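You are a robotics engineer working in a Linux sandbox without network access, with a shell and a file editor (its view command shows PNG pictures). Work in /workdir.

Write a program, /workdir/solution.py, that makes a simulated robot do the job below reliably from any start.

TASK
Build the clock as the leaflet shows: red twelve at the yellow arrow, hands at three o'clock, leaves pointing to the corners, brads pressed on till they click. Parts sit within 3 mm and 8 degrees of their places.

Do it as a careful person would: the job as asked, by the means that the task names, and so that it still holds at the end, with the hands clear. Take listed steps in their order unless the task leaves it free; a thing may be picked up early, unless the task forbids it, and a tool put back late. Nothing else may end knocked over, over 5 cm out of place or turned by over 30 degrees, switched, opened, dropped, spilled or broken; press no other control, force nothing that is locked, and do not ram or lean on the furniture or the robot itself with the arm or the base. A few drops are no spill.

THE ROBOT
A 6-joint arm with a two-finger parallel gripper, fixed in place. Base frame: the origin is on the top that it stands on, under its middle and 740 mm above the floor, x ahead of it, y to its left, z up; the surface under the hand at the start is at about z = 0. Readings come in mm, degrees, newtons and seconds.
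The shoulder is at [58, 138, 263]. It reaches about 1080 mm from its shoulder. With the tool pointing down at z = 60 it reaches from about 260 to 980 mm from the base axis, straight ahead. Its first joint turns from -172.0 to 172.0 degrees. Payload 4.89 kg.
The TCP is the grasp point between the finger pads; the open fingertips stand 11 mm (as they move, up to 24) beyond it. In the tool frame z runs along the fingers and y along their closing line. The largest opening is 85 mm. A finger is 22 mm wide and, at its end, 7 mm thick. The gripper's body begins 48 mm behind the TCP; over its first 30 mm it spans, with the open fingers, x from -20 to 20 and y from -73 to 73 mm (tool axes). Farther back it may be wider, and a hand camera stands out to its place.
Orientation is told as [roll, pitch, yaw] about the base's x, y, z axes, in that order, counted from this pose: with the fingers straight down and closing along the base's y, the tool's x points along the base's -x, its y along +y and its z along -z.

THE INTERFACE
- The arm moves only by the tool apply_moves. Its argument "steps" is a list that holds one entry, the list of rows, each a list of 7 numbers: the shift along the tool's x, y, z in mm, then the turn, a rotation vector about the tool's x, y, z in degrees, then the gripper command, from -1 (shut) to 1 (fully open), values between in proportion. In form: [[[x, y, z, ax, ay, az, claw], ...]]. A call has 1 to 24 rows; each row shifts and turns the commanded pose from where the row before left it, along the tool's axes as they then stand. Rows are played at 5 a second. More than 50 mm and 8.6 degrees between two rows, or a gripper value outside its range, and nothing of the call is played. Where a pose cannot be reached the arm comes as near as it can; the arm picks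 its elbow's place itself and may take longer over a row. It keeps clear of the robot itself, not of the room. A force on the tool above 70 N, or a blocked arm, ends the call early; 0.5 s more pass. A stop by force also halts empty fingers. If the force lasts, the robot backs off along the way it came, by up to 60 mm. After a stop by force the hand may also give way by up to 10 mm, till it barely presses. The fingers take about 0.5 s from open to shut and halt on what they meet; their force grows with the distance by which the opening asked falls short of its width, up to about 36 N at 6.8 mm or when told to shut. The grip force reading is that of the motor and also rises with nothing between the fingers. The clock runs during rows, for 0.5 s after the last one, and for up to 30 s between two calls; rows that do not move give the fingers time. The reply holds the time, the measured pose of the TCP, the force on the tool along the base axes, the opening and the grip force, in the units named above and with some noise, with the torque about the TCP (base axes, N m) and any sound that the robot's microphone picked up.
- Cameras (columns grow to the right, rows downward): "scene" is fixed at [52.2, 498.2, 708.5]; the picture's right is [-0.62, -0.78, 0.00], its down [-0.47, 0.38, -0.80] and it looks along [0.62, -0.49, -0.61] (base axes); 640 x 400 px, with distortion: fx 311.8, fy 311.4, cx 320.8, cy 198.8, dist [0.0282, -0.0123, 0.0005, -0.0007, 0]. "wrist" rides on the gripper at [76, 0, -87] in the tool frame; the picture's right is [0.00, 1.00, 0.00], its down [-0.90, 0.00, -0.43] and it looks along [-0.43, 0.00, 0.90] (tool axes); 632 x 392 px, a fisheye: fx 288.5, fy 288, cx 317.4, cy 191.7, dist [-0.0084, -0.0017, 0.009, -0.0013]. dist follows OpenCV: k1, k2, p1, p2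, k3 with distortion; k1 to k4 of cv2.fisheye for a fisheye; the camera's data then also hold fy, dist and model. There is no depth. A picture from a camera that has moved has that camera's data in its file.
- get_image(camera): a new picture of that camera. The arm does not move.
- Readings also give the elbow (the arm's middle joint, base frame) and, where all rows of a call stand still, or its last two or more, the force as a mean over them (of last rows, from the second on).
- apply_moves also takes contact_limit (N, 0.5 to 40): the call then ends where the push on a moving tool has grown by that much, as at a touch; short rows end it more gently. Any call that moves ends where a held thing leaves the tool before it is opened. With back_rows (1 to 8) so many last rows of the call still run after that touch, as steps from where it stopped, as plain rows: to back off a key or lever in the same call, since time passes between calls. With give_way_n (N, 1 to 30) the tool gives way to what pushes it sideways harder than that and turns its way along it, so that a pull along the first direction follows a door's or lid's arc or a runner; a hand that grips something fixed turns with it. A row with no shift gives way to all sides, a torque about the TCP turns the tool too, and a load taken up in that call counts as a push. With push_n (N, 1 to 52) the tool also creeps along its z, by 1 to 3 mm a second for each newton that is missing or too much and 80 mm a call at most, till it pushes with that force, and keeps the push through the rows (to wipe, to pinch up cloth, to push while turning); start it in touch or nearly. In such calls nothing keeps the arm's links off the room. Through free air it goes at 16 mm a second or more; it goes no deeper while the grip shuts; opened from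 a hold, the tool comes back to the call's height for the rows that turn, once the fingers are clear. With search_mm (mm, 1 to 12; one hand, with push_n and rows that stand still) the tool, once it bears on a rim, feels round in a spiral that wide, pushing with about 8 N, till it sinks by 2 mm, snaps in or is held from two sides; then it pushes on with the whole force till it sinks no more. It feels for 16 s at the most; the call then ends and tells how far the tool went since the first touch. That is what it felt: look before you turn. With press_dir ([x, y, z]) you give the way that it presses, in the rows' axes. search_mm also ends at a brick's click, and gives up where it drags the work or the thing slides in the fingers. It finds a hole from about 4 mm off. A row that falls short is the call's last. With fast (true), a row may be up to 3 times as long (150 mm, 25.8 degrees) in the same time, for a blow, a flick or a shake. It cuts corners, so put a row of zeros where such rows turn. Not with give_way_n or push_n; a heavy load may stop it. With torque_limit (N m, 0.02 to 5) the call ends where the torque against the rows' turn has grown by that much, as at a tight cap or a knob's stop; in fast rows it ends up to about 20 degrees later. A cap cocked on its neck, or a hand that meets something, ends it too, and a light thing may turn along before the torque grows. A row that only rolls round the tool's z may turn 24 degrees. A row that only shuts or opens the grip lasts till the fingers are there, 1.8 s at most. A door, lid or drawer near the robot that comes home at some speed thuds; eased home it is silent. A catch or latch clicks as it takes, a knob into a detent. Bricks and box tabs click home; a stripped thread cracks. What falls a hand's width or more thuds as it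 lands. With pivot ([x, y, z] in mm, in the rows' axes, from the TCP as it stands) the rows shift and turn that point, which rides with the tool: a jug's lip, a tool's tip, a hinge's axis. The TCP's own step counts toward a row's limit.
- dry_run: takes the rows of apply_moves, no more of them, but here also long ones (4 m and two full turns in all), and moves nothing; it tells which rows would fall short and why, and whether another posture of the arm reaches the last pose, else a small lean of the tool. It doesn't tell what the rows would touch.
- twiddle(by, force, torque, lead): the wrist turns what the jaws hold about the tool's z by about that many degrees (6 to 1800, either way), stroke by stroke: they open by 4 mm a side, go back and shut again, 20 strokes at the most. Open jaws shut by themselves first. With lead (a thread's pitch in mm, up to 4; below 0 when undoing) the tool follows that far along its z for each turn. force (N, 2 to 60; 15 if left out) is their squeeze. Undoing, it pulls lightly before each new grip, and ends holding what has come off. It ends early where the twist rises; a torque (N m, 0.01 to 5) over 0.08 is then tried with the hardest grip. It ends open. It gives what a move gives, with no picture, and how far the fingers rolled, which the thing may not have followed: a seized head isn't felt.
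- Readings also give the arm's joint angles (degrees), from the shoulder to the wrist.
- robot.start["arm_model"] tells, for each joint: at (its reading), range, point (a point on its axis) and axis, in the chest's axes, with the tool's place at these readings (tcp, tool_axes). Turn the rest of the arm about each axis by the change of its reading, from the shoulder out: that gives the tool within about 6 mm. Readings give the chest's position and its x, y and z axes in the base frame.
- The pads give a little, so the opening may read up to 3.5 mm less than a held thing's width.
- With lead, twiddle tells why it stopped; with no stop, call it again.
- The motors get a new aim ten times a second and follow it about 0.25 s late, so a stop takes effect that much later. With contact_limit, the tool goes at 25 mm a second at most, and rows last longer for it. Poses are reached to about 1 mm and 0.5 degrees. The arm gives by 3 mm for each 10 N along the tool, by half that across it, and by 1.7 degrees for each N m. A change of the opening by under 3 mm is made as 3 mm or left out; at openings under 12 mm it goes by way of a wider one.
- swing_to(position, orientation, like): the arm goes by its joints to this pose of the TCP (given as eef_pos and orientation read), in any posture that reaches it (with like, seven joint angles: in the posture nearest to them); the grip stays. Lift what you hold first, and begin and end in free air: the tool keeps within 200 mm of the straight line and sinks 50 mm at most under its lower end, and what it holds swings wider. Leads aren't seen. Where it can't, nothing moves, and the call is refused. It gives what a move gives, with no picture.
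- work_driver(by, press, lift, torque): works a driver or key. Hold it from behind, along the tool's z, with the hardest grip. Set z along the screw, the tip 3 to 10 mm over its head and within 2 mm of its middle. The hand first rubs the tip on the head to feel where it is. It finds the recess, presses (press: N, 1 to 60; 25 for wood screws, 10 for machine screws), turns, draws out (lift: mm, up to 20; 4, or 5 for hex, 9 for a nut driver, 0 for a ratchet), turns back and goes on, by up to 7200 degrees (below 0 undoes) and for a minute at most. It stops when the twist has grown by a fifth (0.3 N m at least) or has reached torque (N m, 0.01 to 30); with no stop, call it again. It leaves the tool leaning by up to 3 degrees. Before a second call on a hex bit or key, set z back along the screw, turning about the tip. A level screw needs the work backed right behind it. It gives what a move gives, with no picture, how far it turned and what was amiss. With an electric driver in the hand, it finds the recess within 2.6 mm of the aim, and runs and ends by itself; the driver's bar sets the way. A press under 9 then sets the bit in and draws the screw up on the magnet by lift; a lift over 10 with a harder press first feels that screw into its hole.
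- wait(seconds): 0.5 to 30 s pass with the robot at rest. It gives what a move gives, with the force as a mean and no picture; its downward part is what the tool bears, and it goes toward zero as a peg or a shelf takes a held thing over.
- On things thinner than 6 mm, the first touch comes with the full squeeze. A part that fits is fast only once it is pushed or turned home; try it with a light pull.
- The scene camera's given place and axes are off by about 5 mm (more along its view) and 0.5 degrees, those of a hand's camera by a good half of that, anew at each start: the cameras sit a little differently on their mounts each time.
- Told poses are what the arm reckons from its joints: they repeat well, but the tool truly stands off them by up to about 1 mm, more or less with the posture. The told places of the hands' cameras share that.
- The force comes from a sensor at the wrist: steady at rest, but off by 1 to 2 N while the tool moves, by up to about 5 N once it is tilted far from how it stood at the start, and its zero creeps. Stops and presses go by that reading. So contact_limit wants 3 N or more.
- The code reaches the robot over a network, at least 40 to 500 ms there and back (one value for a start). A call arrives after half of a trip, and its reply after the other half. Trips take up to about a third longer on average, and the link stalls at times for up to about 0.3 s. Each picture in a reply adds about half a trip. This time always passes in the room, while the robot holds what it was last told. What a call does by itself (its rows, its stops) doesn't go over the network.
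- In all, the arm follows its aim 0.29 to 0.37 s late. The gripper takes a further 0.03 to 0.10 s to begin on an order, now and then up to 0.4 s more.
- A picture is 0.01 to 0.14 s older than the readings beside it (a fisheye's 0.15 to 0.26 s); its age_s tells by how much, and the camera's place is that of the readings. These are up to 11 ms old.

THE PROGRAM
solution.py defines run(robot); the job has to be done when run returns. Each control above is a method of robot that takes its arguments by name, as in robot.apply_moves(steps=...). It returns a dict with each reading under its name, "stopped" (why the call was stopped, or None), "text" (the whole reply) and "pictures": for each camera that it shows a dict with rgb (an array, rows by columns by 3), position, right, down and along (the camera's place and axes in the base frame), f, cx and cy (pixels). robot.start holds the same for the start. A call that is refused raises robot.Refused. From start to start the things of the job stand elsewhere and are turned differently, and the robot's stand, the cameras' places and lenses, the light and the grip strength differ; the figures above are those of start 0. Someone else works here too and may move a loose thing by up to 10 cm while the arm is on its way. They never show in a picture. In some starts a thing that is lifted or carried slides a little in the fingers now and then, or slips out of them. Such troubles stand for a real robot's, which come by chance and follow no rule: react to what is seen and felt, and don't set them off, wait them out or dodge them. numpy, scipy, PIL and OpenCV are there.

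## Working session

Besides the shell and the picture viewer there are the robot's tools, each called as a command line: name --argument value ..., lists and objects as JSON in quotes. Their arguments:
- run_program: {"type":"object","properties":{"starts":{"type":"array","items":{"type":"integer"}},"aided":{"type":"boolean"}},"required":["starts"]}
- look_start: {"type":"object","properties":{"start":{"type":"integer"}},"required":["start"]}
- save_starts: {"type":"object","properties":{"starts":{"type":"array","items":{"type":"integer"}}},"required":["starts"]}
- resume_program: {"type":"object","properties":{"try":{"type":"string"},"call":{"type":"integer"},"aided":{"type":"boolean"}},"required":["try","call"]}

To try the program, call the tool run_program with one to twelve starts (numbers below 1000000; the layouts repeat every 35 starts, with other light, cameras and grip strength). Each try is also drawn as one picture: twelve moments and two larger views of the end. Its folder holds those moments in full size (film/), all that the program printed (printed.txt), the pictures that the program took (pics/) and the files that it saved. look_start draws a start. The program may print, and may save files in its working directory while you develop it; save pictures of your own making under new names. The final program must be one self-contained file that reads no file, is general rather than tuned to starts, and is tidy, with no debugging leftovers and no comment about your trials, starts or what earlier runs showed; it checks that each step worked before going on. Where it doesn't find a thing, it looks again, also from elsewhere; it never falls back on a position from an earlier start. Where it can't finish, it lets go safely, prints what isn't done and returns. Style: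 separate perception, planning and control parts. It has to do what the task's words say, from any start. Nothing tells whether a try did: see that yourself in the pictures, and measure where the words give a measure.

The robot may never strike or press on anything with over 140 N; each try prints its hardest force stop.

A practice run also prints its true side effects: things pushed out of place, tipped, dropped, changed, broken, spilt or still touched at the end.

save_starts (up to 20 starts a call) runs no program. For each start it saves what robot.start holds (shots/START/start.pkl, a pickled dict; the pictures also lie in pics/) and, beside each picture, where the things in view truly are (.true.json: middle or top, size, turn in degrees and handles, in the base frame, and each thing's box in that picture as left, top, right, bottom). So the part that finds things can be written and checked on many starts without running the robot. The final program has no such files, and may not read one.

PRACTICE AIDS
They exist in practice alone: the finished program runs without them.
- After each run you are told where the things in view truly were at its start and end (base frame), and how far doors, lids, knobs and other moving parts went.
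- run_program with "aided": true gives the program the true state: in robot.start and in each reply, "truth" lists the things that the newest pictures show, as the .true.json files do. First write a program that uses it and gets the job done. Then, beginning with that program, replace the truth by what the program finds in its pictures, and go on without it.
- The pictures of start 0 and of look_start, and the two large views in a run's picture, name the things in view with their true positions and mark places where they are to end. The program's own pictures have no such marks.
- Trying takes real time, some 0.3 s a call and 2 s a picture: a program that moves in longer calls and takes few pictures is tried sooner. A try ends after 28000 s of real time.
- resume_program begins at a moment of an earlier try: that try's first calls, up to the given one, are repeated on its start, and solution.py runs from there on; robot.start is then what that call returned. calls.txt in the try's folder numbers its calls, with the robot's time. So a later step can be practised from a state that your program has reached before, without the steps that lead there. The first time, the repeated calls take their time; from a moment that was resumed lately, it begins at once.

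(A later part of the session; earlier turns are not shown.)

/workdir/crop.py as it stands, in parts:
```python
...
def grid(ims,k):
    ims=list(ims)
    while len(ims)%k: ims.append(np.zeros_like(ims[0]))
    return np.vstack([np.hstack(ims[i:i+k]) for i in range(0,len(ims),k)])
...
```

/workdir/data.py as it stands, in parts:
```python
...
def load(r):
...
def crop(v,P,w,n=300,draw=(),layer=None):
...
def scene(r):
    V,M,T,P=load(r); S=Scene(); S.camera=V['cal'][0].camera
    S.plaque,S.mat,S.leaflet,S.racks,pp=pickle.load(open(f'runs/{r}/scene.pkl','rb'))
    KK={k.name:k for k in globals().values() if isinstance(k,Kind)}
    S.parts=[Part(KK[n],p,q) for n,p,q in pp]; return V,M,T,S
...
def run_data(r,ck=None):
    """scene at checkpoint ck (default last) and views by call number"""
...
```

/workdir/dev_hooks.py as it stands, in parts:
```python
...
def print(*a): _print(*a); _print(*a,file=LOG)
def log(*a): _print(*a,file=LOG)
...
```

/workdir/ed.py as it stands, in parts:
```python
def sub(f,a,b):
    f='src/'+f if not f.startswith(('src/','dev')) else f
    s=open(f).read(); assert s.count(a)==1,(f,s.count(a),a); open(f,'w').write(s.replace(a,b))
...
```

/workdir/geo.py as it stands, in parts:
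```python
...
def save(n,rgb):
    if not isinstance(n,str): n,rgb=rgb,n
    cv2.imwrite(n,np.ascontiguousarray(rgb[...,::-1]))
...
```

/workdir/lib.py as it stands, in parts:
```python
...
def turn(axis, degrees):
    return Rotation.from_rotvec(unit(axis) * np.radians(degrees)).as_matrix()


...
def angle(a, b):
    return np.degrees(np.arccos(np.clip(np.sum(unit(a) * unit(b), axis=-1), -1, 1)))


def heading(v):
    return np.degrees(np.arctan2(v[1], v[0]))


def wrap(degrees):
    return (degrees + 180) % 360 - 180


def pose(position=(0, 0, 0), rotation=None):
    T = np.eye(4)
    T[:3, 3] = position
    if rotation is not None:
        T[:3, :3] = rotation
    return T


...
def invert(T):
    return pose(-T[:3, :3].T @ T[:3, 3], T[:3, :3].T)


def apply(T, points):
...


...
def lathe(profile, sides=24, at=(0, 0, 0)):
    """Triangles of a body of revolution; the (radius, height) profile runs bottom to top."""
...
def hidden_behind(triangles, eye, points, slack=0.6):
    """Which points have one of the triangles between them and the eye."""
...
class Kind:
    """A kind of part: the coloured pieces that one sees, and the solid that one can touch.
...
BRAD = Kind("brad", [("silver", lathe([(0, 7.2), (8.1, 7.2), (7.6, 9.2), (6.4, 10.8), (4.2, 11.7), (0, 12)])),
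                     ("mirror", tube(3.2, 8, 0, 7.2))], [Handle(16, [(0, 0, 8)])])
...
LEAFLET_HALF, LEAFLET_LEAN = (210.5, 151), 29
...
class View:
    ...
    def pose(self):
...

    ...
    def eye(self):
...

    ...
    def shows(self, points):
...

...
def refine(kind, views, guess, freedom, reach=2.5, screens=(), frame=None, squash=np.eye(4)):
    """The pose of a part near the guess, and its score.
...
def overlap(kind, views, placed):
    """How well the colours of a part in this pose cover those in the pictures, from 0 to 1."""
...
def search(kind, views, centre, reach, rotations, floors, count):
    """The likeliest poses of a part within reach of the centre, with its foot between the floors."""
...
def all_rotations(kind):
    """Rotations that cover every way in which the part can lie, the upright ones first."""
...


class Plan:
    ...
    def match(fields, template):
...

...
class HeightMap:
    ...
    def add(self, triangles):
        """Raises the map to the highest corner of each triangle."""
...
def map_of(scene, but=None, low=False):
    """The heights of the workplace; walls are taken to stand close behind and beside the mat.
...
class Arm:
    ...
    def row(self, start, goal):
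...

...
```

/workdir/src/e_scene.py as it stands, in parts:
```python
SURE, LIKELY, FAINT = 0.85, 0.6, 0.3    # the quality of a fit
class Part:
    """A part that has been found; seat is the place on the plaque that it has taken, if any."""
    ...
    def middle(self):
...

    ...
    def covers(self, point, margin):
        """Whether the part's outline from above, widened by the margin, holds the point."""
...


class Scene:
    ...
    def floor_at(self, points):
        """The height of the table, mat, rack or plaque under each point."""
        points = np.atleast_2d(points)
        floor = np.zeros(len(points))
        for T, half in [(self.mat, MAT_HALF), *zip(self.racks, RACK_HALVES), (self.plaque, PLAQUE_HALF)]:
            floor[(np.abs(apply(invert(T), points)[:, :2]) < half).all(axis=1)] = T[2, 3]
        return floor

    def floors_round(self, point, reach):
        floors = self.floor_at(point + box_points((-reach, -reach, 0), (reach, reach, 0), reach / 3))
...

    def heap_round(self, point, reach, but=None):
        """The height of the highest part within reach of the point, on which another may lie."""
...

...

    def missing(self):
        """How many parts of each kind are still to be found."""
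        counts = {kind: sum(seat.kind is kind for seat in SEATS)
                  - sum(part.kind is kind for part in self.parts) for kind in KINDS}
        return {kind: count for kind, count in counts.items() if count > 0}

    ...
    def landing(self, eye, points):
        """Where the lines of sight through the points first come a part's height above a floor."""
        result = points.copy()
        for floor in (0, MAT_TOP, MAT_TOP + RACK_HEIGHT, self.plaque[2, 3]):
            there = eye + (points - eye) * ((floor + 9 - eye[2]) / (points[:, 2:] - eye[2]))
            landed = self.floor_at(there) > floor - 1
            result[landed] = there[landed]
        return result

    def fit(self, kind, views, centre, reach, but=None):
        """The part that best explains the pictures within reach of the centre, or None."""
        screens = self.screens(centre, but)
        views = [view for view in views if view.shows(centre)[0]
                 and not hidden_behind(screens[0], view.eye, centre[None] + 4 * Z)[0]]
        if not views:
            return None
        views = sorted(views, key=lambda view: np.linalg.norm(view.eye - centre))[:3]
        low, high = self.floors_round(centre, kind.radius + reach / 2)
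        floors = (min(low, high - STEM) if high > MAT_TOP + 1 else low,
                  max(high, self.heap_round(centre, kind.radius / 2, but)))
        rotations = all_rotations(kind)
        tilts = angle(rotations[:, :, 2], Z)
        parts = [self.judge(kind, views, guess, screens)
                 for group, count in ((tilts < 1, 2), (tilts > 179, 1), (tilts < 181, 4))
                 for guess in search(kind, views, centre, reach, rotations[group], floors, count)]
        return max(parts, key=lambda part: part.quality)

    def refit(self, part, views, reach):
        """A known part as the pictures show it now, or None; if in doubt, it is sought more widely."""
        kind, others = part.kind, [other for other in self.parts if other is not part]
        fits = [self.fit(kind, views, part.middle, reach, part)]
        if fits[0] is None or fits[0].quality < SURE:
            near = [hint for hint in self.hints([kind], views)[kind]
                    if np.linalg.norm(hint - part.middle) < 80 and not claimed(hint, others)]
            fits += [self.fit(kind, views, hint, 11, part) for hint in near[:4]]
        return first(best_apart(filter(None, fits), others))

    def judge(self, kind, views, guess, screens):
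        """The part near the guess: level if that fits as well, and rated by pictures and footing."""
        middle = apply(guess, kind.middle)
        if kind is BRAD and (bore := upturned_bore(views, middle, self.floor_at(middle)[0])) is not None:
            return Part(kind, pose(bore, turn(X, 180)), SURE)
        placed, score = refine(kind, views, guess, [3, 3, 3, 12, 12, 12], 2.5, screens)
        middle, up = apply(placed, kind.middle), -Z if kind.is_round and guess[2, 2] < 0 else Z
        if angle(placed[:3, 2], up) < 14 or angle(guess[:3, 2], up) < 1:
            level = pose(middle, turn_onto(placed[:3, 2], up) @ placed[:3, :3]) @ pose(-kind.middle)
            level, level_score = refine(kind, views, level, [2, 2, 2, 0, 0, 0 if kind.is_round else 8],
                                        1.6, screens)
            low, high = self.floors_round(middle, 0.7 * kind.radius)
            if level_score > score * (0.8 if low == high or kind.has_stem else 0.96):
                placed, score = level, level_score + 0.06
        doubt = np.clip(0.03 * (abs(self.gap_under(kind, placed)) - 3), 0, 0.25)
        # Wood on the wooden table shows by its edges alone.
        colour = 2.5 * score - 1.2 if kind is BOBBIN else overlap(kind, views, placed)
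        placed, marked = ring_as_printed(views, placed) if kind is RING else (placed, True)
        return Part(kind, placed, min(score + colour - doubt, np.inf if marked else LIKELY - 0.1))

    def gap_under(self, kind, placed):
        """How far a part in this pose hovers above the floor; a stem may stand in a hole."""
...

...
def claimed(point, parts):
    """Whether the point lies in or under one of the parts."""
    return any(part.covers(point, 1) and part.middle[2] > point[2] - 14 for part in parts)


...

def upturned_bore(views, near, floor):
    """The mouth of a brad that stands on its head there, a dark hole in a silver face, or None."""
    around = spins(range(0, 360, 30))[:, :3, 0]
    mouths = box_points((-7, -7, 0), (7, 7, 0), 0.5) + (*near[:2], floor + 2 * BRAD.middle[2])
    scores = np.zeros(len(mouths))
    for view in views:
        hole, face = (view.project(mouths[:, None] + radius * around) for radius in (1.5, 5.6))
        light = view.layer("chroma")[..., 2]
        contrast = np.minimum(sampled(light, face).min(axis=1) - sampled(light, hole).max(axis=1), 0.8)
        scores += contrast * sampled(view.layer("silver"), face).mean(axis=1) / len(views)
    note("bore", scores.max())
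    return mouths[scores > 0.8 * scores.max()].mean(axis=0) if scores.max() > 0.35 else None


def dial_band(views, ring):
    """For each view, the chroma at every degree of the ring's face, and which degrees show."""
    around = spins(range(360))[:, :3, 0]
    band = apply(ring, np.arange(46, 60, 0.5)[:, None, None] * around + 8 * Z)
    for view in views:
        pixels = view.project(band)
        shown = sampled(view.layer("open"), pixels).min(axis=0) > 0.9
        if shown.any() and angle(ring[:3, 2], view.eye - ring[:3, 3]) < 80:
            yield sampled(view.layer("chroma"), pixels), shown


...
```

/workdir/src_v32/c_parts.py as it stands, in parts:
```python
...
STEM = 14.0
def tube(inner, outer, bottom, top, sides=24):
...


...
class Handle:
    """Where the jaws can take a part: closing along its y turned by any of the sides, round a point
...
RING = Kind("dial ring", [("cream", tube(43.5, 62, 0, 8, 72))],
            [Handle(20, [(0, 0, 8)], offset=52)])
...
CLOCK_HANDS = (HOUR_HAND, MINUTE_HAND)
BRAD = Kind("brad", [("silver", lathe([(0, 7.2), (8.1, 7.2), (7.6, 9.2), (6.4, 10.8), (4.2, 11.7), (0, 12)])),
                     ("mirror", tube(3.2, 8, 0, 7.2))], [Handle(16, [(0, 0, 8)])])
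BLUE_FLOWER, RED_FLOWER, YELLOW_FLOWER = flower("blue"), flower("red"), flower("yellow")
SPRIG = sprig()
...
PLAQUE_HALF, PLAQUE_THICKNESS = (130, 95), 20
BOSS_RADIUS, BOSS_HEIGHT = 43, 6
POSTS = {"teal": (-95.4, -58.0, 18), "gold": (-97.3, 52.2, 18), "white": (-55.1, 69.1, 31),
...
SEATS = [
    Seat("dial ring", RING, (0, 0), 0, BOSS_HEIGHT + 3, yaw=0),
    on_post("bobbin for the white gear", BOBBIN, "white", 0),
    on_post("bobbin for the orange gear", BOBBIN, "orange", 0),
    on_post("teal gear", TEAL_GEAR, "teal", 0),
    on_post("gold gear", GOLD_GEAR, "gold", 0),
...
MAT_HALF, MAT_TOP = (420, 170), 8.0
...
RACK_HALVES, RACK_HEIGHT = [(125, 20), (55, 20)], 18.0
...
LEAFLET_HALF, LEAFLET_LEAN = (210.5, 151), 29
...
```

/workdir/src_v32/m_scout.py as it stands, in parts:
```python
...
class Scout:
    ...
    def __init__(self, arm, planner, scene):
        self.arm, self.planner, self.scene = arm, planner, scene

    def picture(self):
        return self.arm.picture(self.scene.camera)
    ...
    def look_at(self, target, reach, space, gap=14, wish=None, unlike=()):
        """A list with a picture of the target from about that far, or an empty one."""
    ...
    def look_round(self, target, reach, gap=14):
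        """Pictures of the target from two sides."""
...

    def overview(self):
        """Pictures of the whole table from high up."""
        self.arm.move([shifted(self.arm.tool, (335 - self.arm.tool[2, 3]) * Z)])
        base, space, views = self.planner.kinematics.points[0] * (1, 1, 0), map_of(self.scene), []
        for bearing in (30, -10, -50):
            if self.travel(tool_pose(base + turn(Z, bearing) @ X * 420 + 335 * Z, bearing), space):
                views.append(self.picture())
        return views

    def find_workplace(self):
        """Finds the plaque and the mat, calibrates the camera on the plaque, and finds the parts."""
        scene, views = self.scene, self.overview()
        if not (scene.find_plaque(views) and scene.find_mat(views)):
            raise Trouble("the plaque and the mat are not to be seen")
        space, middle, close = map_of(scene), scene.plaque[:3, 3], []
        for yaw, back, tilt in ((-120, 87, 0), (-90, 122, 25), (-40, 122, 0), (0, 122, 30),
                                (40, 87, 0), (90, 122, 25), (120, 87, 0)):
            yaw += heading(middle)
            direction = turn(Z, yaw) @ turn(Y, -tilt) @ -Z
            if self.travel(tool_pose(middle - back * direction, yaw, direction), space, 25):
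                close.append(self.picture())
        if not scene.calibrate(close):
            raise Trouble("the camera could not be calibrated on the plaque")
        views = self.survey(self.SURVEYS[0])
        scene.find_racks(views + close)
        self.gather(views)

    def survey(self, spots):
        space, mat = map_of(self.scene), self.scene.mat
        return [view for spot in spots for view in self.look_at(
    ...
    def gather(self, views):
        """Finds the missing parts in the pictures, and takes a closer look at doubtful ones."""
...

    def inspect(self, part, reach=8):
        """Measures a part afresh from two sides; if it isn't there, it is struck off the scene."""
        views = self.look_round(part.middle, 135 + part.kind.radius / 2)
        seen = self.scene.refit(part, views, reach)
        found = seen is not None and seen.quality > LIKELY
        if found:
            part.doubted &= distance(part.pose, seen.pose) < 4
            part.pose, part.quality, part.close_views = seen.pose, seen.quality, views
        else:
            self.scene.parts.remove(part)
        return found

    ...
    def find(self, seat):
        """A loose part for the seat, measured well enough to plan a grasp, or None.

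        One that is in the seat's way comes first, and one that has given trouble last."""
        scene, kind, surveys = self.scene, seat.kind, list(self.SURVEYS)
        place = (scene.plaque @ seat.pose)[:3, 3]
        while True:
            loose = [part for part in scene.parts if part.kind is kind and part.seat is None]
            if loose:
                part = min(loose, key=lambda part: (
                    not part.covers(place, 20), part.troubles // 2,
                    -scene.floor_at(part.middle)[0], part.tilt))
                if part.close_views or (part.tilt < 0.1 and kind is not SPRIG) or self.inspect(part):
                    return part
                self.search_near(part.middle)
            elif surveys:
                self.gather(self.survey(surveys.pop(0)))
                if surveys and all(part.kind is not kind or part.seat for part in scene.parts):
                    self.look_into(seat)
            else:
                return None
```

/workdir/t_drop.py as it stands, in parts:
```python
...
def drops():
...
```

View /workdir/v/a.png

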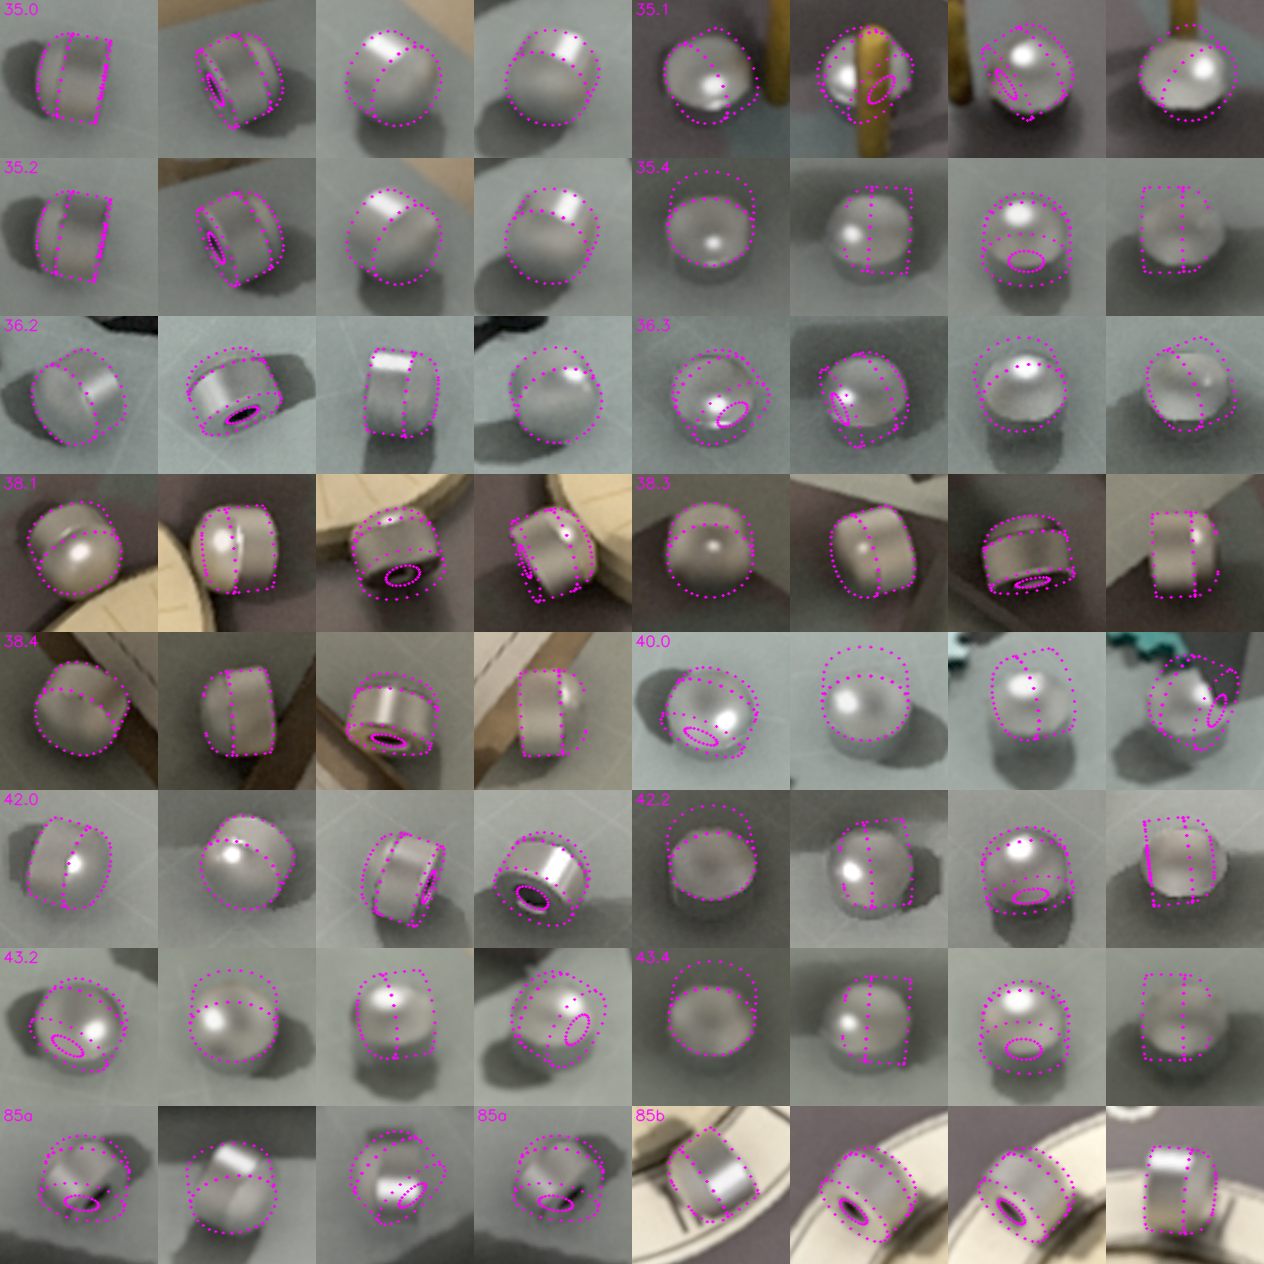

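```bash
cd /workdir && cat > t_ly2.py <<'E'
from t_drop import *
import sys
LY={'35.0':((507,284,8),54),'36.2':((546,246,8),106),'38.1':((487,85,28),-165),'38.3':((578,78,28),-178),'38.4':((642,-12,8),168),'42.0':((555,314,8),-116)}
UP={'35.1':(537,166,28),'36.3':(630,33,8),'40.0':(628,188,8),'42.2':(494,-118,8),'43.4':(533,-68,8)}
DN={'35.3':(428,29,28),'36.0':(574,285,8),'38.2':(718,283,8),'40.1':(383,99,28),'42.3':(485,122,28),'43.0':(590,319,8),'43.3':(548,91,28),'40.4':(507,-134,8)}
NO={'36.3':(694,9,0),'40.3':(338,127,8),'38.3':(493,87,28),'35.1':(506,240,8)}
def cases():
    for name,S,far,near,t,spot in drops():
        for tag,D in (('ly',LY),('up',UP),('dn',DN),('no',NO)):
            if name in D:
                c,az=D[name] if tag=='ly' else (D[name],0)
                c=np.array(c,float); yield tag,name,S,[v for v in near if v.shows(c+7*Z)[0]],c,az
    S,V=run_data('050_start85',473)
    yield 'ly','85a',S,[V[563],V[567]],np.array((603.5,129,8)),80
    yield 'ly','85b',S,[V[626],V[629],V[632],V[636]],np.array((397,110,36.)),88
    yield 'dn','85c',S,[V[528],V[531],V[539],V[542]],np.array((565,114,28.)),0
    S,V=run_data('050_start85',1040); S.parts=[p for p in S.parts if p.seat]
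    yield 'no','85d',S,[V[1017],V[1020],V[1034],V[1039]],np.array((557,-127,0.)),0
if __name__=='__main__':
    dome=lathe([(0, 7.2), (8.1, 7.2), (7.6, 9.2), (6.4, 10.8), (4.2, 11.7), (0, 12)])
    col=sys.argv[1]
    L=Kind('l',[(col,dome),(col,lathe([(0,0),(8,0),(8,7.2)])),('black',lathe([(0,-.1),(3.2,-.1)]))],[])
    for tag,name,S,vs,c,az in sorted(cases(),key=lambda c:c[0]):
        screens=S.screens(c); fl=c[2]; row=[]
        for pair in ([0,1],[1,2],[2,3],[3,0]) if len(vs)==4 else [[0,1]]:
            w=[vs[k] for k in pair]; res=[]
            for rot,n in (([turn(Z,a)@turn(Y,88) for a in range(0,360,10)],4),([np.eye(3)],1),([turn(Y,180)],1)):
                for g in search(L,w,c,7,np.array(rot),(fl,fl),n):
                    g[2,3]+=fl-apply(g,L.corners)[:,2].min()
                    pl,sc=refine(L,w,g,[2,2,.5,0,0,12] if n>1 else [2,2,.5,0,0,0],2.5,screens); res.append((sc,overlap(L,w,pl),pl))
            res.sort(key=lambda r:-r[0]); s,o,p=res[0]; t=angle(p[:3,2],Z)
            got='up' if t<20 else 'dn' if t>140 else 'ly'
            ok=got==tag and (tag!='ly' or abs(wrap(heading(p[:3,2])-az))<15)
            row.append(f"{'ok' if ok else got+'%+d'%wrap(heading(p[:3,2])-az)} {s:.2f}/{o:.2f}/{res[1][0]:.2f}")
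        print(tag,name,' | '.join(row),flush=True)
E
export OMP_NUM_THREADS=1; (timeout 570 python3 t_ly2.py silver >/tmp/a.txt & timeout 570 python3 t_ly2.py mirror > /tmp/b.txt; wait); cat /tmp/a.txt; echo; cat /tmp/b.txt
```

```text
dn 35.3 up+0 0.38/0.44/0.34 | ok 0.33/0.29/0.28 | ok 0.36/0.27/0.28 | ok 0.39/0.38/0.32
dn 36.0 ok 0.39/0.38/0.31 | ok 0.33/0.31/0.26 | ok 0.33/0.30/0.26 | ok 0.40/0.37/0.31
dn 38.2 ok 0.27/0.17/0.22
dn 40.1 ok 0.40/0.41/0.30 | ok 0.35/0.27/0.31 | ok 0.35/0.26/0.30 | ok 0.39/0.40/0.37
dn 40.4 ok 0.40/0.42/0.26 | ok 0.39/0.35/0.32 | ok 0.34/0.34/0.26 | ok 0.35/0.45/0.21
dn 42.3 ok 0.37/0.31/0.31 | ok 0.34/0.24/0.32 | ok 0.33/0.21/0.29 | ok 0.35/0.28/0.32
dn 43.0 ok 0.36/0.37/0.25 | ok 0.32/0.31/0.24 | ok 0.30/0.33/0.26 | ok 0.35/0.39/0.26
dn 43.3 ok 0.38/0.25/0.35 | ok 0.28/0.19/0.25 | ok 0.30/0.21/0.28 | ok 0.41/0.25/0.36
dn 85c ly+56 0.35/0.32/0.32 | ly+53 0.34/0.32/0.32 | ly+48 0.35/0.32/0.30 | ly+53 0.35/0.32/0.32
ly 35.0 ok 0.27/0.42/0.16 | ly+138 0.15/0.30/0.15 | ly-177 0.25/0.34/0.20 | ok 0.31/0.46/0.17
ly 36.2 ok 0.38/0.41/0.26 | ok 0.39/0.39/0.21 | ly+166 0.24/0.33/0.24 | ly+179 0.30/0.36/0.22
ly 38.1 ly-82 0.23/0.24/0.23 | ok 0.27/0.25/0.25 | ok 0.27/0.27/0.26 | ok 0.24/0.28/0.23
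ly 38.3 ly-175 0.35/0.31/0.35 | ok 0.39/0.31/0.31 | ok 0.41/0.31/0.41 | ok 0.39/0.31/0.35
ly 38.4 up-168 0.23/0.23/0.21 | ok 0.35/0.23/0.35 | ok 0.39/0.26/0.38 | ok 0.39/0.27/0.35
ly 42.0 ly+179 0.34/0.43/0.23 | ok 0.36/0.40/0.24 | ok 0.38/0.35/0.37 | ok 0.40/0.39/0.28
ly 85a ly+22 0.29/0.30/0.16
ly 85b ok 0.30/0.25/0.20 | ok 0.32/0.27/0.31 | ok 0.27/0.23/0.27 | up-88 0.17/0.22/0.17
no 35.1 up+0 0.11/0.02/0.10 | dn+0 0.05/0.04/0.00 | ly+46 0.37/0.10/0.33 | up+0 0.20/0.07/0.19
no 36.3 ly+120 0.28/0.22/0.23 | dn+0 0.47/0.31/0.37 | up+0 0.54/0.33/0.50 | ly-44 0.12/0.19/0.11
no 38.3 ly-74 0.24/0.25/0.24 | ly-162 0.29/0.26/0.28 | ly-157 0.31/0.23/0.31 | ly-142 0.29/0.27/0.26
no 40.3 ly+127 0.26/0.42/0.25 | ly+133 0.25/0.36/0.24 | ly+11 0.29/0.39/0.22 | up+0 0.24/0.43/0.23
no 85d up+0 0.27/0.15/0.18 | ly-44 0.53/0.16/0.51 | up+0 0.54/0.32/0.44 | ly-42 0.41/0.17/0.29
up 35.1 ok 0.35/0.23/0.28 | ok 0.30/0.22/0.27 | dn+0 0.32/0.30/0.31 | ok 0.36/0.31/0.30
up 36.3 ok 0.37/0.46/0.24 | ok 0.36/0.39/0.27 | ok 0.33/0.38/0.31 | ok 0.36/0.43/0.32
up 40.0 ok 0.34/0.44/0.31 | ok 0.30/0.40/0.25 | ok 0.33/0.34/0.29 | ok 0.38/0.41/0.32
up 42.2 ok 0.39/0.36/0.31 | ok 0.37/0.37/0.29 | ok 0.37/0.39/0.32 | ok 0.37/0.37/0.32
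up 43.4 ok 0.34/0.44/0.27 | ok 0.31/0.40/0.26 | ok 0.28/0.38/0.25 | ok 0.32/0.41/0.29

dn 35.3 ok 0.29/0.02/0.19 | ok 0.30/0.00/0.21 | ok 0.31/0.02/0.21 | ok 0.29/0.03/0.22
dn 36.0 ok 0.40/0.27/0.24 | ok 0.37/0.20/0.22 | ok 0.37/0.19/0.22 | ok 0.42/0.26/0.25
dn 38.2 ok 0.36/0.11/0.23
dn 40.1 ok 0.36/0.11/0.26 | ok 0.33/0.03/0.21 | ok 0.34/0.04/0.21 | ok 0.34/0.13/0.20
dn 40.4 ok 0.36/0.24/0.19 | ok 0.35/0.14/0.21 | ok 0.35/0.08/0.19 | ok 0.35/0.35/0.17
dn 42.3 ok 0.38/0.08/0.25 | ok 0.34/0.03/0.24 | ok 0.30/0.03/0.21 | ok 0.34/0.06/0.23
dn 43.0 ok 0.37/0.28/0.20 | ok 0.37/0.24/0.17 | ok 0.35/0.21/0.18 | ok 0.36/0.22/0.20
dn 43.3 ok 0.33/0.03/0.19 | ok 0.31/0.05/0.22 | ok 0.29/0.05/0.19 | ok 0.31/0.03/0.19
dn 85c ly+49 0.22/0.00/0.21 | ly+50 0.21/0.00/0.20 | ly+52 0.21/0.00/0.21 | ok 0.22/0.02/0.21
ly 35.0 ok 0.26/0.04/0.13 | ly+126 0.15/0.00/0.15 | ly-177 0.23/0.00/0.17 | ly-178 0.14/0.28/0.13
ly 36.2 ok 0.34/0.10/0.22 | ok 0.35/0.07/0.20 | ly-175 0.25/0.00/0.21 | ok 0.26/0.00/0.25
ly 38.1 dn+165 0.19/0.00/0.19 | ok 0.24/0.02/0.21 | ok 0.25/0.03/0.22 | ok 0.20/0.00/0.19
ly 38.3 ly-178 0.26/0.00/0.22 | ly+177 0.23/0.00/0.17 | ok 0.28/0.00/0.15 | ok 0.26/0.00/0.17
ly 38.4 dn-168 0.23/0.00/0.17 | ok 0.35/0.01/0.35 | ok 0.36/0.02/0.24 | ok 0.28/0.00/0.20
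ly 42.0 ly-179 0.26/0.00/0.15 | ok 0.30/0.01/0.26 | ok 0.34/0.09/0.33 | ok 0.31/0.16/0.22
ly 85a ly+139 0.17/0.10/0.17
ly 85b ok 0.33/0.01/0.22 | ok 0.34/0.01/0.34 | ok 0.31/0.00/0.31 | up-88 0.25/0.00/0.23
no 35.1 ly+58 0.29/0.00/0.26 | ly-160 0.00/0.00/0.00 | ly-40 0.18/0.00/0.14 | ly-138 0.16/0.08/0.15
no 36.3 dn+0 0.35/0.00/0.18 | ly-47 0.40/0.00/0.35 | dn+0 0.43/0.00/0.40 | ly-43 0.15/0.02/0.13
no 38.3 dn+0 0.21/0.00/0.19 | dn+0 0.20/0.00/0.20 | ly-160 0.16/0.24/0.13 | ly-158 0.24/0.04/0.22
no 40.3 ly+123 0.21/0.00/0.20 | ly+154 0.20/0.00/0.20 | dn+0 0.18/0.00/0.18 | ly-138 0.19/0.00/0.19
no 85d ly-45 0.22/0.00/0.20 | ly+132 0.33/0.00/0.22 | ly+135 0.29/0.00/0.28 | ly+136 0.25/0.00/0.23
up 35.1 ok 0.28/0.00/0.21 | ok 0.25/0.00/0.21 | ok 0.24/0.00/0.21 | ok 0.26/0.00/0.21
up 36.3 ok 0.28/0.00/0.19 | ok 0.27/0.00/0.17 | ok 0.24/0.00/0.18 | ok 0.26/0.00/0.22
up 40.0 ok 0.28/0.00/0.21 | ok 0.23/0.00/0.17 | ok 0.25/0.00/0.16 | ok 0.30/0.00/0.23
up 42.2 ok 0.29/0.00/0.20 | ok 0.28/0.00/0.18 | ok 0.27/0.00/0.21 | ok 0.26/0.00/0.22
up 43.4 ok 0.25/0.00/0.16 | ok 0.24/0.00/0.16 | ok 0.21/0.00/0.14 | ok 0.23/0.00/0.19
```

```bash
cd /workdir && cat > t_ly3.py <<'E'
from t_ly2 import *
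dome=lathe([(0, 7.2), (8.1, 7.2), (7.6, 9.2), (6.4, 10.8), (4.2, 11.7), (0, 12)])
L,M=(Kind('l',[(col,dome),(col,lathe([(0,0),(8,0),(8,7.2)])),('black',lathe([(0,-.1),(3.2,-.1)]))],[]) for col in ('silver','mirror'))
ims=[]
for k,(tag,name,S,vs,c,az) in enumerate(sorted(cases(),key=lambda c:c[0])):
    if k%2!=int(sys.argv[1]): continue
    screens=S.screens(c); fl=c[2]; row=[]
    for K in (L,M):
        res=[]
        for rot,n in (([turn(Z,a)@turn(Y,t) for a in range(0,360,10) for t in (88,)],6),([np.eye(3)],1),([turn(Y,180)],1),([turn(Z,a)@turn(Y,t) for a in range(0,360,20) for t in (65,155)],3)):
            for g in search(K,vs,c,7,np.array(rot),(fl,fl+2),n):
                pl,sc=refine(K,vs,g,[2,2,1,5,5,12] if n>1 else [2,2,1,0,0,0],2.5,screens); res.append((sc,overlap(L,vs,pl),pl))
        res.sort(key=lambda r:-r[0]); s,o,p=res[0]; t=angle(p[:3,2],Z)
        other=max([r[0] for r in res if angle(r[2][:3,2],p[:3,2])>35],default=0)
        row.append(f"t{t:.0f} {wrap(heading(p[:3,2])-az):+.0f} gap {apply(p,L.corners)[:,2].min()-fl:.1f} {s:.2f}/{other:.2f} o{o:.2f} raw {overlap(BRAD,vs,pose(apply(p,L.middle)-6*Z)):.2f}")
    print(tag,name,' | '.join(row),apply(invert(S.leaflet),apply(p,L.middle)-6*Z)@turn(X,90-LEAFLET_LEAN) if tag=='no' else '',flush=True)
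    if tag=='no' or name in('85c','38.1','85a'): ims+=[lab(crop(v,c+7*Z,36,158,[(L,p)]),name if v is vs[0] else '') for v in (vs*4)[:4]]
pickle.dump(ims,open(f'/tmp/i{sys.argv[1]}.pkl','wb'))
E
export OMP_NUM_THREADS=1; (timeout 570 python3 t_ly3.py 0 >/tmp/a.txt & timeout 570 python3 t_ly3.py 1 > /tmp/b.txt; wait); sort /tmp/a.txt /tmp/b.txt; python3 -c "
import pickle; from crop import *
save('v/a.png',grid(pickle.load(open('/tmp/i0.pkl','rb'))+pickle.load(open('/tmp/i1.pkl','rb')),8))"
python3 - <<'E'
import re,glob,numpy as np
q=[];h=[]
for f in sorted(glob.glob('/workdir/runs/04[0-9]_*/log.txt')+glob.glob('/workdir/runs/050*/log.txt')):
    k=''
    for l in open(f):
        if m:=re.match(r'\s*\d+ take (.*?) \[',l): k=m[1]
        if k=='brad' and (m:=re.match(r'\s*\d+ measure (\S+)',l)): q.append(float(m[1]))
        if k=='brad' and (m:=re.match(r'\s*\d+ in hand (\S+) (\S+)',l)): h.append(max(float(m[1]),float(m[2])))
print(np.sort(q)[:30],len(q)); print(np.sort(h)[:30])
E
```

```text
dn 35.3 t180 +0 gap 0.5 0.34/0.33 o0.34 raw 0.53 | t180 +0 gap 0.5 0.29/0.24 o0.34 raw 0.53 
dn 36.0 t179 +5 gap 0.3 0.36/0.29 o0.34 raw 0.38 | t178 -32 gap 0.4 0.39/0.25 o0.33 raw 0.38 
dn 38.2 t176 -63 gap -0.2 0.31/0.23 o0.25 raw 0.36 | t178 -27 gap -0.2 0.36/0.22 o0.25 raw 0.36 
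dn 40.1 t180 +0 gap -0.1 0.36/0.36 o0.34 raw 0.48 | t178 +57 gap -0.1 0.34/0.26 o0.34 raw 0.48 
dn 40.4 t178 -49 gap -0.0 0.37/0.34 o0.39 raw 0.46 | t178 +101 gap -0.2 0.35/0.25 o0.39 raw 0.45 
dn 42.3 t180 +0 gap -0.4 0.34/0.33 o0.26 raw 0.43 | t180 +0 gap -0.3 0.33/0.26 o0.26 raw 0.44 
dn 43.0 t180 +0 gap 0.8 0.33/0.25 o0.34 raw 0.40 | t179 +62 gap 0.8 0.36/0.23 o0.35 raw 0.40 
dn 43.3 t180 +0 gap 0.6 0.34/0.33 o0.23 raw 0.42 | t180 +0 gap 0.7 0.31/0.24 o0.23 raw 0.42 
dn 85c t159 -11 gap 3.8 0.35/0.33 o0.30 raw 0.71 | t152 -85 gap -0.7 0.35/0.21 o0.31 raw 0.58 
ly 35.0 t92 -0 gap -0.0 0.27/0.17 o0.41 raw 0.57 | t91 -178 gap -0.4 0.20/0.17 o0.30 raw 0.44 
ly 36.2 t90 +0 gap -0.1 0.35/0.25 o0.39 raw 0.58 | t90 +1 gap -0.0 0.32/0.22 o0.39 raw 0.58 
ly 38.1 t72 +4 gap -0.8 0.40/0.23 o0.27 raw 0.49 | t71 +4 gap -0.6 0.30/0.20 o0.27 raw 0.49 
ly 38.3 t86 -0 gap -0.9 0.37/0.35 o0.31 raw 0.59 | t85 -0 gap -0.9 0.26/0.25 o0.31 raw 0.59 
ly 38.4 t90 +0 gap -1.0 0.37/0.31 o0.24 raw 0.40 | t91 +0 gap -1.0 0.32/0.26 o0.24 raw 0.40 
ly 42.0 t88 +0 gap -0.9 0.38/0.32 o0.40 raw 0.55 | t87 +0 gap -1.1 0.31/0.26 o0.40 raw 0.54 
ly 85a t90 +23 gap -0.3 0.30/0.18 o0.30 raw 0.49 | t85 +13 gap -1.5 0.20/0.18 o0.29 raw 0.42 
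ly 85b t88 -1 gap -0.9 0.28/0.22 o0.24 raw 0.36 | t87 -0 gap -1.2 0.32/0.25 o0.24 raw 0.36 
no 35.1 t87 -41 gap 2.2 0.26/0.25 o0.05 raw 0.07 | t65 -60 gap -1.7 0.18/0.16 o0.02 raw 0.02 [-117.71 -132.08  259.09]
no 36.3 t108 +136 gap -0.9 0.37/0.35 o0.28 raw 0.35 | t180 +0 gap 0.7 0.46/0.27 o0.26 raw 0.33 [-146.09    6.07   -9.51]
no 38.3 t68 -161 gap -0.7 0.37/0.26 o0.27 raw 0.48 | t69 -161 gap -0.6 0.30/0.22 o0.28 raw 0.49 [-54.37 -66.92 184.65]
no 40.3 t97 +112 gap -0.5 0.24/0.23 o0.40 raw 0.59 | t91 +11 gap -0.8 0.27/0.21 o0.43 raw 0.55 [  12.82 -153.3   295.9 ]
no 85d t0 +0 gap -1.5 0.54/0.33 o0.22 raw 0.33 | t92 -44 gap -1.5 0.32/0.29 o0.17 raw 0.28 [55.64  3.4  -4.67]
up 35.1 t0 +0 gap 0.1 0.33/0.30 o0.27 raw 0.59 | t0 +0 gap 0.1 0.26/0.21 o0.27 raw 0.59 
up 36.3 t0 +0 gap 0.1 0.35/0.30 o0.41 raw 0.65 | t0 +0 gap 0.1 0.26/0.21 o0.41 raw 0.65 
up 40.0 t0 +0 gap -0.1 0.33/0.30 o0.41 raw 0.70 | t0 +0 gap -0.1 0.27/0.22 o0.41 raw 0.70 
up 42.2 t0 +0 gap -0.3 0.38/0.32 o0.37 raw 0.61 | t0 +0 gap -0.3 0.27/0.21 o0.37 raw 0.61 
up 43.4 t0 +0 gap 0.5 0.29/0.27 o0.41 raw 0.65 | t0 +0 gap 0.6 0.22/0.16 o0.41 raw 0.65 
[0.12 0.13 0.4  0.42 0.52 0.56 0.63 0.65 0.75 0.84 0.86 0.86 0.88 0.88
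 0.91 0.94 0.95 0.95 0.95 0.95 0.96 0.96 0.97 0.97 0.98 0.98 0.99 0.99
 0.99 1.  ] 165
[0.2  0.22 0.25 0.25 0.26 0.26 0.27 0.28 0.28 0.28 0.28 0.28 0.28 0.29
 0.29 0.29 0.3  0.3  0.3  0.3  0.31 0.31 0.31 0.31 0.31 0.31 0.31 0.31
 0.32 0.32]
```

View /workdir/v/a.png

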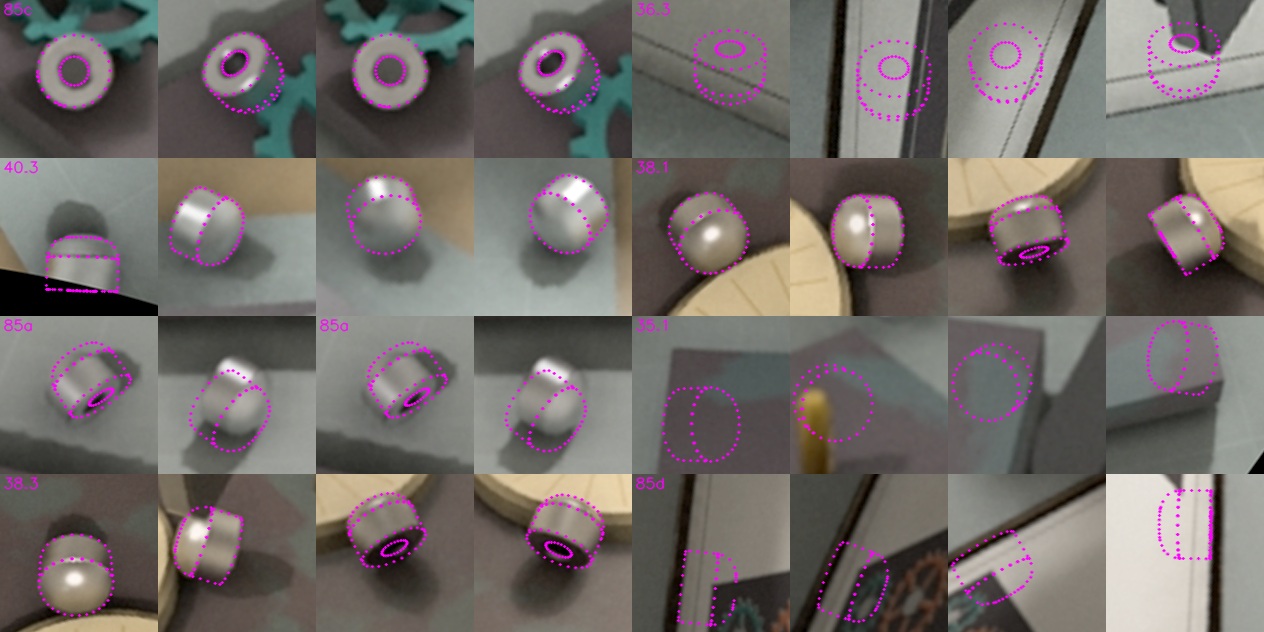

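```bash
cd /workdir && python3 - <<'E'
from ed import *
sub('src/c_parts.py','''BRAD = Kind("brad", [("silver", lathe([(0, 7.2), (8.1, 7.2), (7.6, 9.2), (6.4, 10.8), (4.2, 11.7), (0, 12)])),
                     ("mirror", tube(3.2, 8, 0, 7.2))], [Handle(16, [(0, 0, 8)])])
''','''DOME = lathe([(0, 7.2), (8.1, 7.2), (7.6, 9.2), (6.4, 10.8), (4.2, 11.7), (0, 12)])
BRAD = Kind("brad", [("silver", DOME), ("mirror", tube(3.2, 8, 0, 7.2))], [Handle(16, [(0, 0, 8)])])
# A brad that may lie any way up: as it is sought by its colour, and as it is fitted by its edges.
BRAD_BY_COLOUR, BRAD_BY_EDGES = (
    Kind("brad", [(colour, DOME), (colour, lathe([(0, 0), (8, 0), (8, 7.2)])),
                  ("black", lathe([(0, -0.1), (3.2, -0.1)]))], []) for colour in ("silver", "mirror"))
''')
sub('src/e_scene.py','''        """The height of the table, mat, rack or plaque under each point."""''','''        """The height of the table, mat, rack, plaque or dial under each point."""''')
sub('src/e_scene.py','''            floor[(np.abs(apply(invert(T), points)[:, :2]) < half).all(axis=1)] = T[2, 3]
        return floor
''','''            floor[(np.abs(apply(invert(T), points)[:, :2]) < half).all(axis=1)] = T[2, 3]
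        dial = RING.radius if any(part.seat is SEATS[0] for part in self.parts) else BOSS_RADIUS
        return floor + DIAL_HEIGHT * (np.linalg.norm(points[:, :2] - self.plaque[:2, 3], axis=1) < dial)
''')
sub('src/c_parts.py','BOSS_RADIUS, BOSS_HEIGHT = 43, 6','BOSS_RADIUS, BOSS_HEIGHT, DIAL_HEIGHT = 43, 6, 7')
sub('src/e_scene.py','''        for floor in (0, MAT_TOP, MAT_TOP + RACK_HEIGHT, self.plaque[2, 3]):
''','''        for floor in (0, MAT_TOP, MAT_TOP + RACK_HEIGHT, *(self.plaque[2, 3] + (0, DIAL_HEIGHT))):
'''.replace("(self.plaque[2, 3] + (0, DIAL_HEIGHT))","np.add(self.plaque[2, 3], (0, DIAL_HEIGHT))"))
s=open('src/e_scene.py').read()
a=s.index('    def fit(self, kind'); b=s.index('    def refit(self')
s=s[:a]+'''    def fit(self, kind, views, centre, reach, known=None):
        """The part that best explains the pictures within reach of the centre, or None.

        known is the part that is being looked at anew, from close by."""
        screens, all_round = self.screens(centre, known), kind is BRAD and known is not None
        views = [view for view in views if view.shows(centre)[0]
                 and not hidden_behind(screens[0], view.eye, centre[None] + 4 * Z)[0]]
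        if not views:
            return None
        views = sorted(views, key=lambda view: np.linalg.norm(view.eye - centre))[:3 + all_round]
        low, high = self.floors_round(centre, kind.radius + reach / 2)
        floors = (min(low, high - STEM) if high > MAT_TOP + 1 and kind.has_stem else low,
                  max(high, self.heap_round(centre, kind.radius / 2, known)))
        rotations = all_rotations(kind)
        tilts = angle(rotations[:, :, 2], Z)
        guesses = [guess for group, count in ((tilts < 1, 2), (tilts > 179, 1), (tilts < 181, 4))
                   for guess in search(BRAD_BY_COLOUR if all_round else kind, views, centre, reach,
                                       rotations[group], floors, count * (1 + 2 * all_round))]
        if all_round:
            guesses = [max((brad_near(views, guess, screens) for guess in guesses),
                           key=lambda brad: brad.quality).pose]
        parts = [self.judge(kind, views, guess, screens) for guess in guesses]
        return max((part for part in parts if not self.in_leaflet(part.middle)),
                   key=lambda part: part.quality, default=None)

'''+s[b:]
a=s.index('def upturned_bore'); b=s.index('def dial_band')
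s=s[:a]+'''def brad_near(views, guess, screens):
    """The brad near the guess, rated alike whichever way up it lies."""
    placed, score = refine(BRAD_BY_EDGES, views, guess, [2, 2, 2, 10, 10, 12], 2.5, screens)
    return Part(BRAD, placed, 2 * score + overlap(BRAD_BY_COLOUR, views, placed))


'''+s[b:]
open('src/e_scene.py','w').write(s)
sub('src/e_scene.py','''        middle = apply(guess, kind.middle)
        if kind is BRAD and (bore := upturned_bore(views, middle, self.floor_at(middle)[0])) is not None:
            return Part(kind, pose(bore, turn(X, 180)), SURE)
''','''        if kind is BRAD and angle(guess[:3, 2], Z) > 45:
            return brad_near(views, guess, screens)
''')
sub('src/e_scene.py','''    def missing(self):''','''    def in_leaflet(self, point):
        """Whether the point lies in or just behind the leaflet's sheet, where no part can be."""
        across, up, ahead = apply(invert(self.leaflet), point - 6 * Z) @ turn(X, 90 - LEAFLET_LEAN)
        return abs(across) < LEAFLET_HALF[0] - 5 and up > -5 and -14 < ahead < 2

    def missing(self):''')
sub('src/e_scene.py','''    return any(part.covers(point, 1) and part.middle[2] > point[2] - 14 for part in parts)''',
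'''    return any(part.covers(point, 1) and point[2] - part.middle[2] < (8 if part.seat is SEATS[0] else 14)
               for part in parts)''')
sub('src/m_scout.py','''    def overview(self):''','''    def look_all_round(self, target, reach):
        """Pictures of the target from four sides."""
        space = map_of(self.scene)
        return [view for side in (X, Y, -X, -Y)
                for view in self.look_at(target, reach, space, wish=0.8 * side - Z)]

    def overview(self):''')
sub('src/m_scout.py','''        """Measures a part afresh from two sides; if it isn't there, it is struck off the scene."""
        views = self.look_round(part.middle, 135 + part.kind.radius / 2)
''','''        """Measures a part afresh from close by; if it isn't there, it is struck off the scene.

        Which way up a brad lies shows only from all sides."""
        look = self.look_all_round if part.kind is BRAD else self.look_round
        views = look(part.middle, 135 + part.kind.radius / 2)
''')
sub('src/m_scout.py','''        self.arm, self.planner, self.scene = arm, planner, scene
''','''        self.arm, self.planner, self.scene = arm, planner, scene
        self.upright = []    # the parts that the first survey has measured well enough
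''')
sub('src/m_scout.py','''        self.gather(views)

''','''        self.gather(views)
        self.upright = [part for part in scene.parts if part.tilt < 0.1 and part.kind is not SPRIG]

''')
sub('src/m_scout.py','''(part.tilt < 0.1 and kind is not SPRIG) or''','''part in self.upright or''')
E
./build.sh; cat > t_ly4.py <<'E'
from t_ly2 import *
ims=[]
for k,(tag,name,S,vs,c,az) in enumerate(sorted(cases(),key=lambda c:c[0])):
    if k%2!=int(sys.argv[1]): continue
    t0=time.time(); p=Part(BRAD,pose(c+(2,-3,1)),0); S.parts.append(p)
    f=S.refit(p,vs,8); t1=time.time()-t0
    print(tag,name,f and f"t{f.tilt:.0f} {wrap(heading(f.pose[:3,2])-az):+.0f} q{f.quality:.2f} gap {S.gap_under(BRAD,f.pose):.1f} {(f.middle-c).round(1)}",'%.0fs'%t1,end=' ')
    S.parts.remove(p); f=S.fit(BRAD,vs[:2],c+7*Z,11)
    print('| coarse',f and f"t{f.tilt:.0f} q{f.quality:.2f} {(f.middle-c).round(1)}",flush=True)
E
export OMP_NUM_THREADS=1; (timeout 570 python3 t_ly4.py 0 >/tmp/a.txt & timeout 570 python3 t_ly4.py 1 > /tmp/b.txt; wait); sort /tmp/a.txt /tmp/b.txt
```

```text
dn 35.3 t179 -9 q0.91 gap 0.2 [0.3 0.1 6.4] 2s | coarse t0 q1.30 [ 0.   0.6 10.1]
dn 36.0 t179 -77 q1.10 gap 0.4 [ 0.3 -0.2  6.4] 2s | coarse t178 q1.19 [0.2 0.  6.3]
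dn 38.2 t177 -70 q0.97 gap -0.2 [-0.2 -0.1  5.8] 1s | coarse t178 q0.90 [-0.4 -0.2  5.9]
dn 40.1 t178 +24 q1.03 gap 0.1 [0.1 0.5 5.9] 1s | coarse t0 q1.26 [0.1 0.5 9.9]
dn 40.4 t180 +35 q1.09 gap -0.1 [-0.5  0.2  5.9] 2s | coarse t179 q1.13 [-0.4  0.3  5.3]
dn 42.3 t178 +27 q0.92 gap -0.1 [-0.1  0.2  5.7] 2s | coarse t0 q1.17 [-0.2  0.3  9.9]
dn 43.0 t180 -56 q1.05 gap 0.8 [-0.4 -0.3  6.8] 2s | coarse t179 q1.11 [-0.5 -0.2  6.8]
dn 43.3 t179 -5 q0.85 gap -0.1 [-0.  -0.4  6.7] 7s | coarse t0 q1.20 [-0.1 -0.3 10.6]
dn 85c t151 -84 q1.00 gap -0.4 [ 1.3 -2.1  6.7] 2s | coarse t36 q1.27 [ 0.8 -0.4 10.3]
ly 35.0 t43 +97 q0.75 gap -0.2 [-0.8  0.4  9.7] 6s | coarse t0 q0.82 [-0.1  0.1  8.3]
ly 36.2 t180 +44 q1.14 gap 0.2 [28.1 38.7  6.2] 6s | coarse t0 q0.93 [0.2 0.7 8. ]
ly 38.1 t70 +4 q0.87 gap -2.1 [-1.4 -0.1  8.9] 1s | coarse t13 q0.91 [0.1 0.9 9.2]
ly 38.3 t95 +180 q0.75 gap -0.9 [4.2 0.5 7. ] 6s | coarse t0 q0.94 [1.6 0.4 8.4]
ly 38.4 t91 +1 q0.88 gap -1.1 [-0.  -0.1  7.1] 1s | coarse t11 q0.76 [ 1.7 -0.1  7.9]
ly 42.0 t87 -0 q1.02 gap -1.0 [1.3 0.7 7.2] 2s | coarse t0 q0.99 [2.3 2.1 8. ]
ly 85a t31 -43 q0.70 gap -1.4 [1.2 0.7 7.8] 4s | coarse t0 q0.80 [-0.1 -0.2  9.4]
ly 85b t88 -1 q0.87 gap 0.2 [ 1.1 -0.   7.2] 2s | coarse t42 q0.68 [0.8 0.  4.4]
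no 35.1 t0 +0 q1.18 gap -0.0 [ 31.1 -73.5  26.2] 3s | coarse None
no 36.3 t0 +0 q1.15 gap 0.2 [-64.6  23.4  14.2] 4s | coarse None
no 38.3 t68 -161 q0.88 gap -1.8 [-7.2 -1.8  9. ] 1s | coarse t22 q0.86 [-6.4 -2.4 11.9]
no 40.3 t179 +7 q1.11 gap 0.1 [ 45.  -27.7  25.9] 6s | coarse t24 q0.93 [-7.3 -1.6  6.6]
no 85d t59 +69 q0.16 gap 4.5 [-55.1  -5.9  22.5] 6s | coarse None
up 35.1 t0 +0 q1.18 gap -0.0 [0.1 0.5 6.2] 1s | coarse t0 q1.22 [0.2 0.6 5.8]
up 36.3 t0 +0 q1.15 gap 0.2 [-0.6 -0.6  6.2] 2s | coarse t0 q1.18 [-0.8 -0.6  6.3]
up 40.0 t0 +0 q1.23 gap 0.0 [-0.4  0.2  6. ] 2s | coarse t0 q1.23 [-0.4  0.2  6. ]
up 42.2 t0 +0 q1.14 gap -0.2 [ 0.1 -0.3  5.8] 2s | coarse t0 q1.13 [ 0.  -0.2  5.6]
up 43.4 t0 -0 q1.10 gap 0.7 [-0.2 -0.2  6.7] 1s | coarse t0 q1.14 [-0.4 -0.1  6.7]
```

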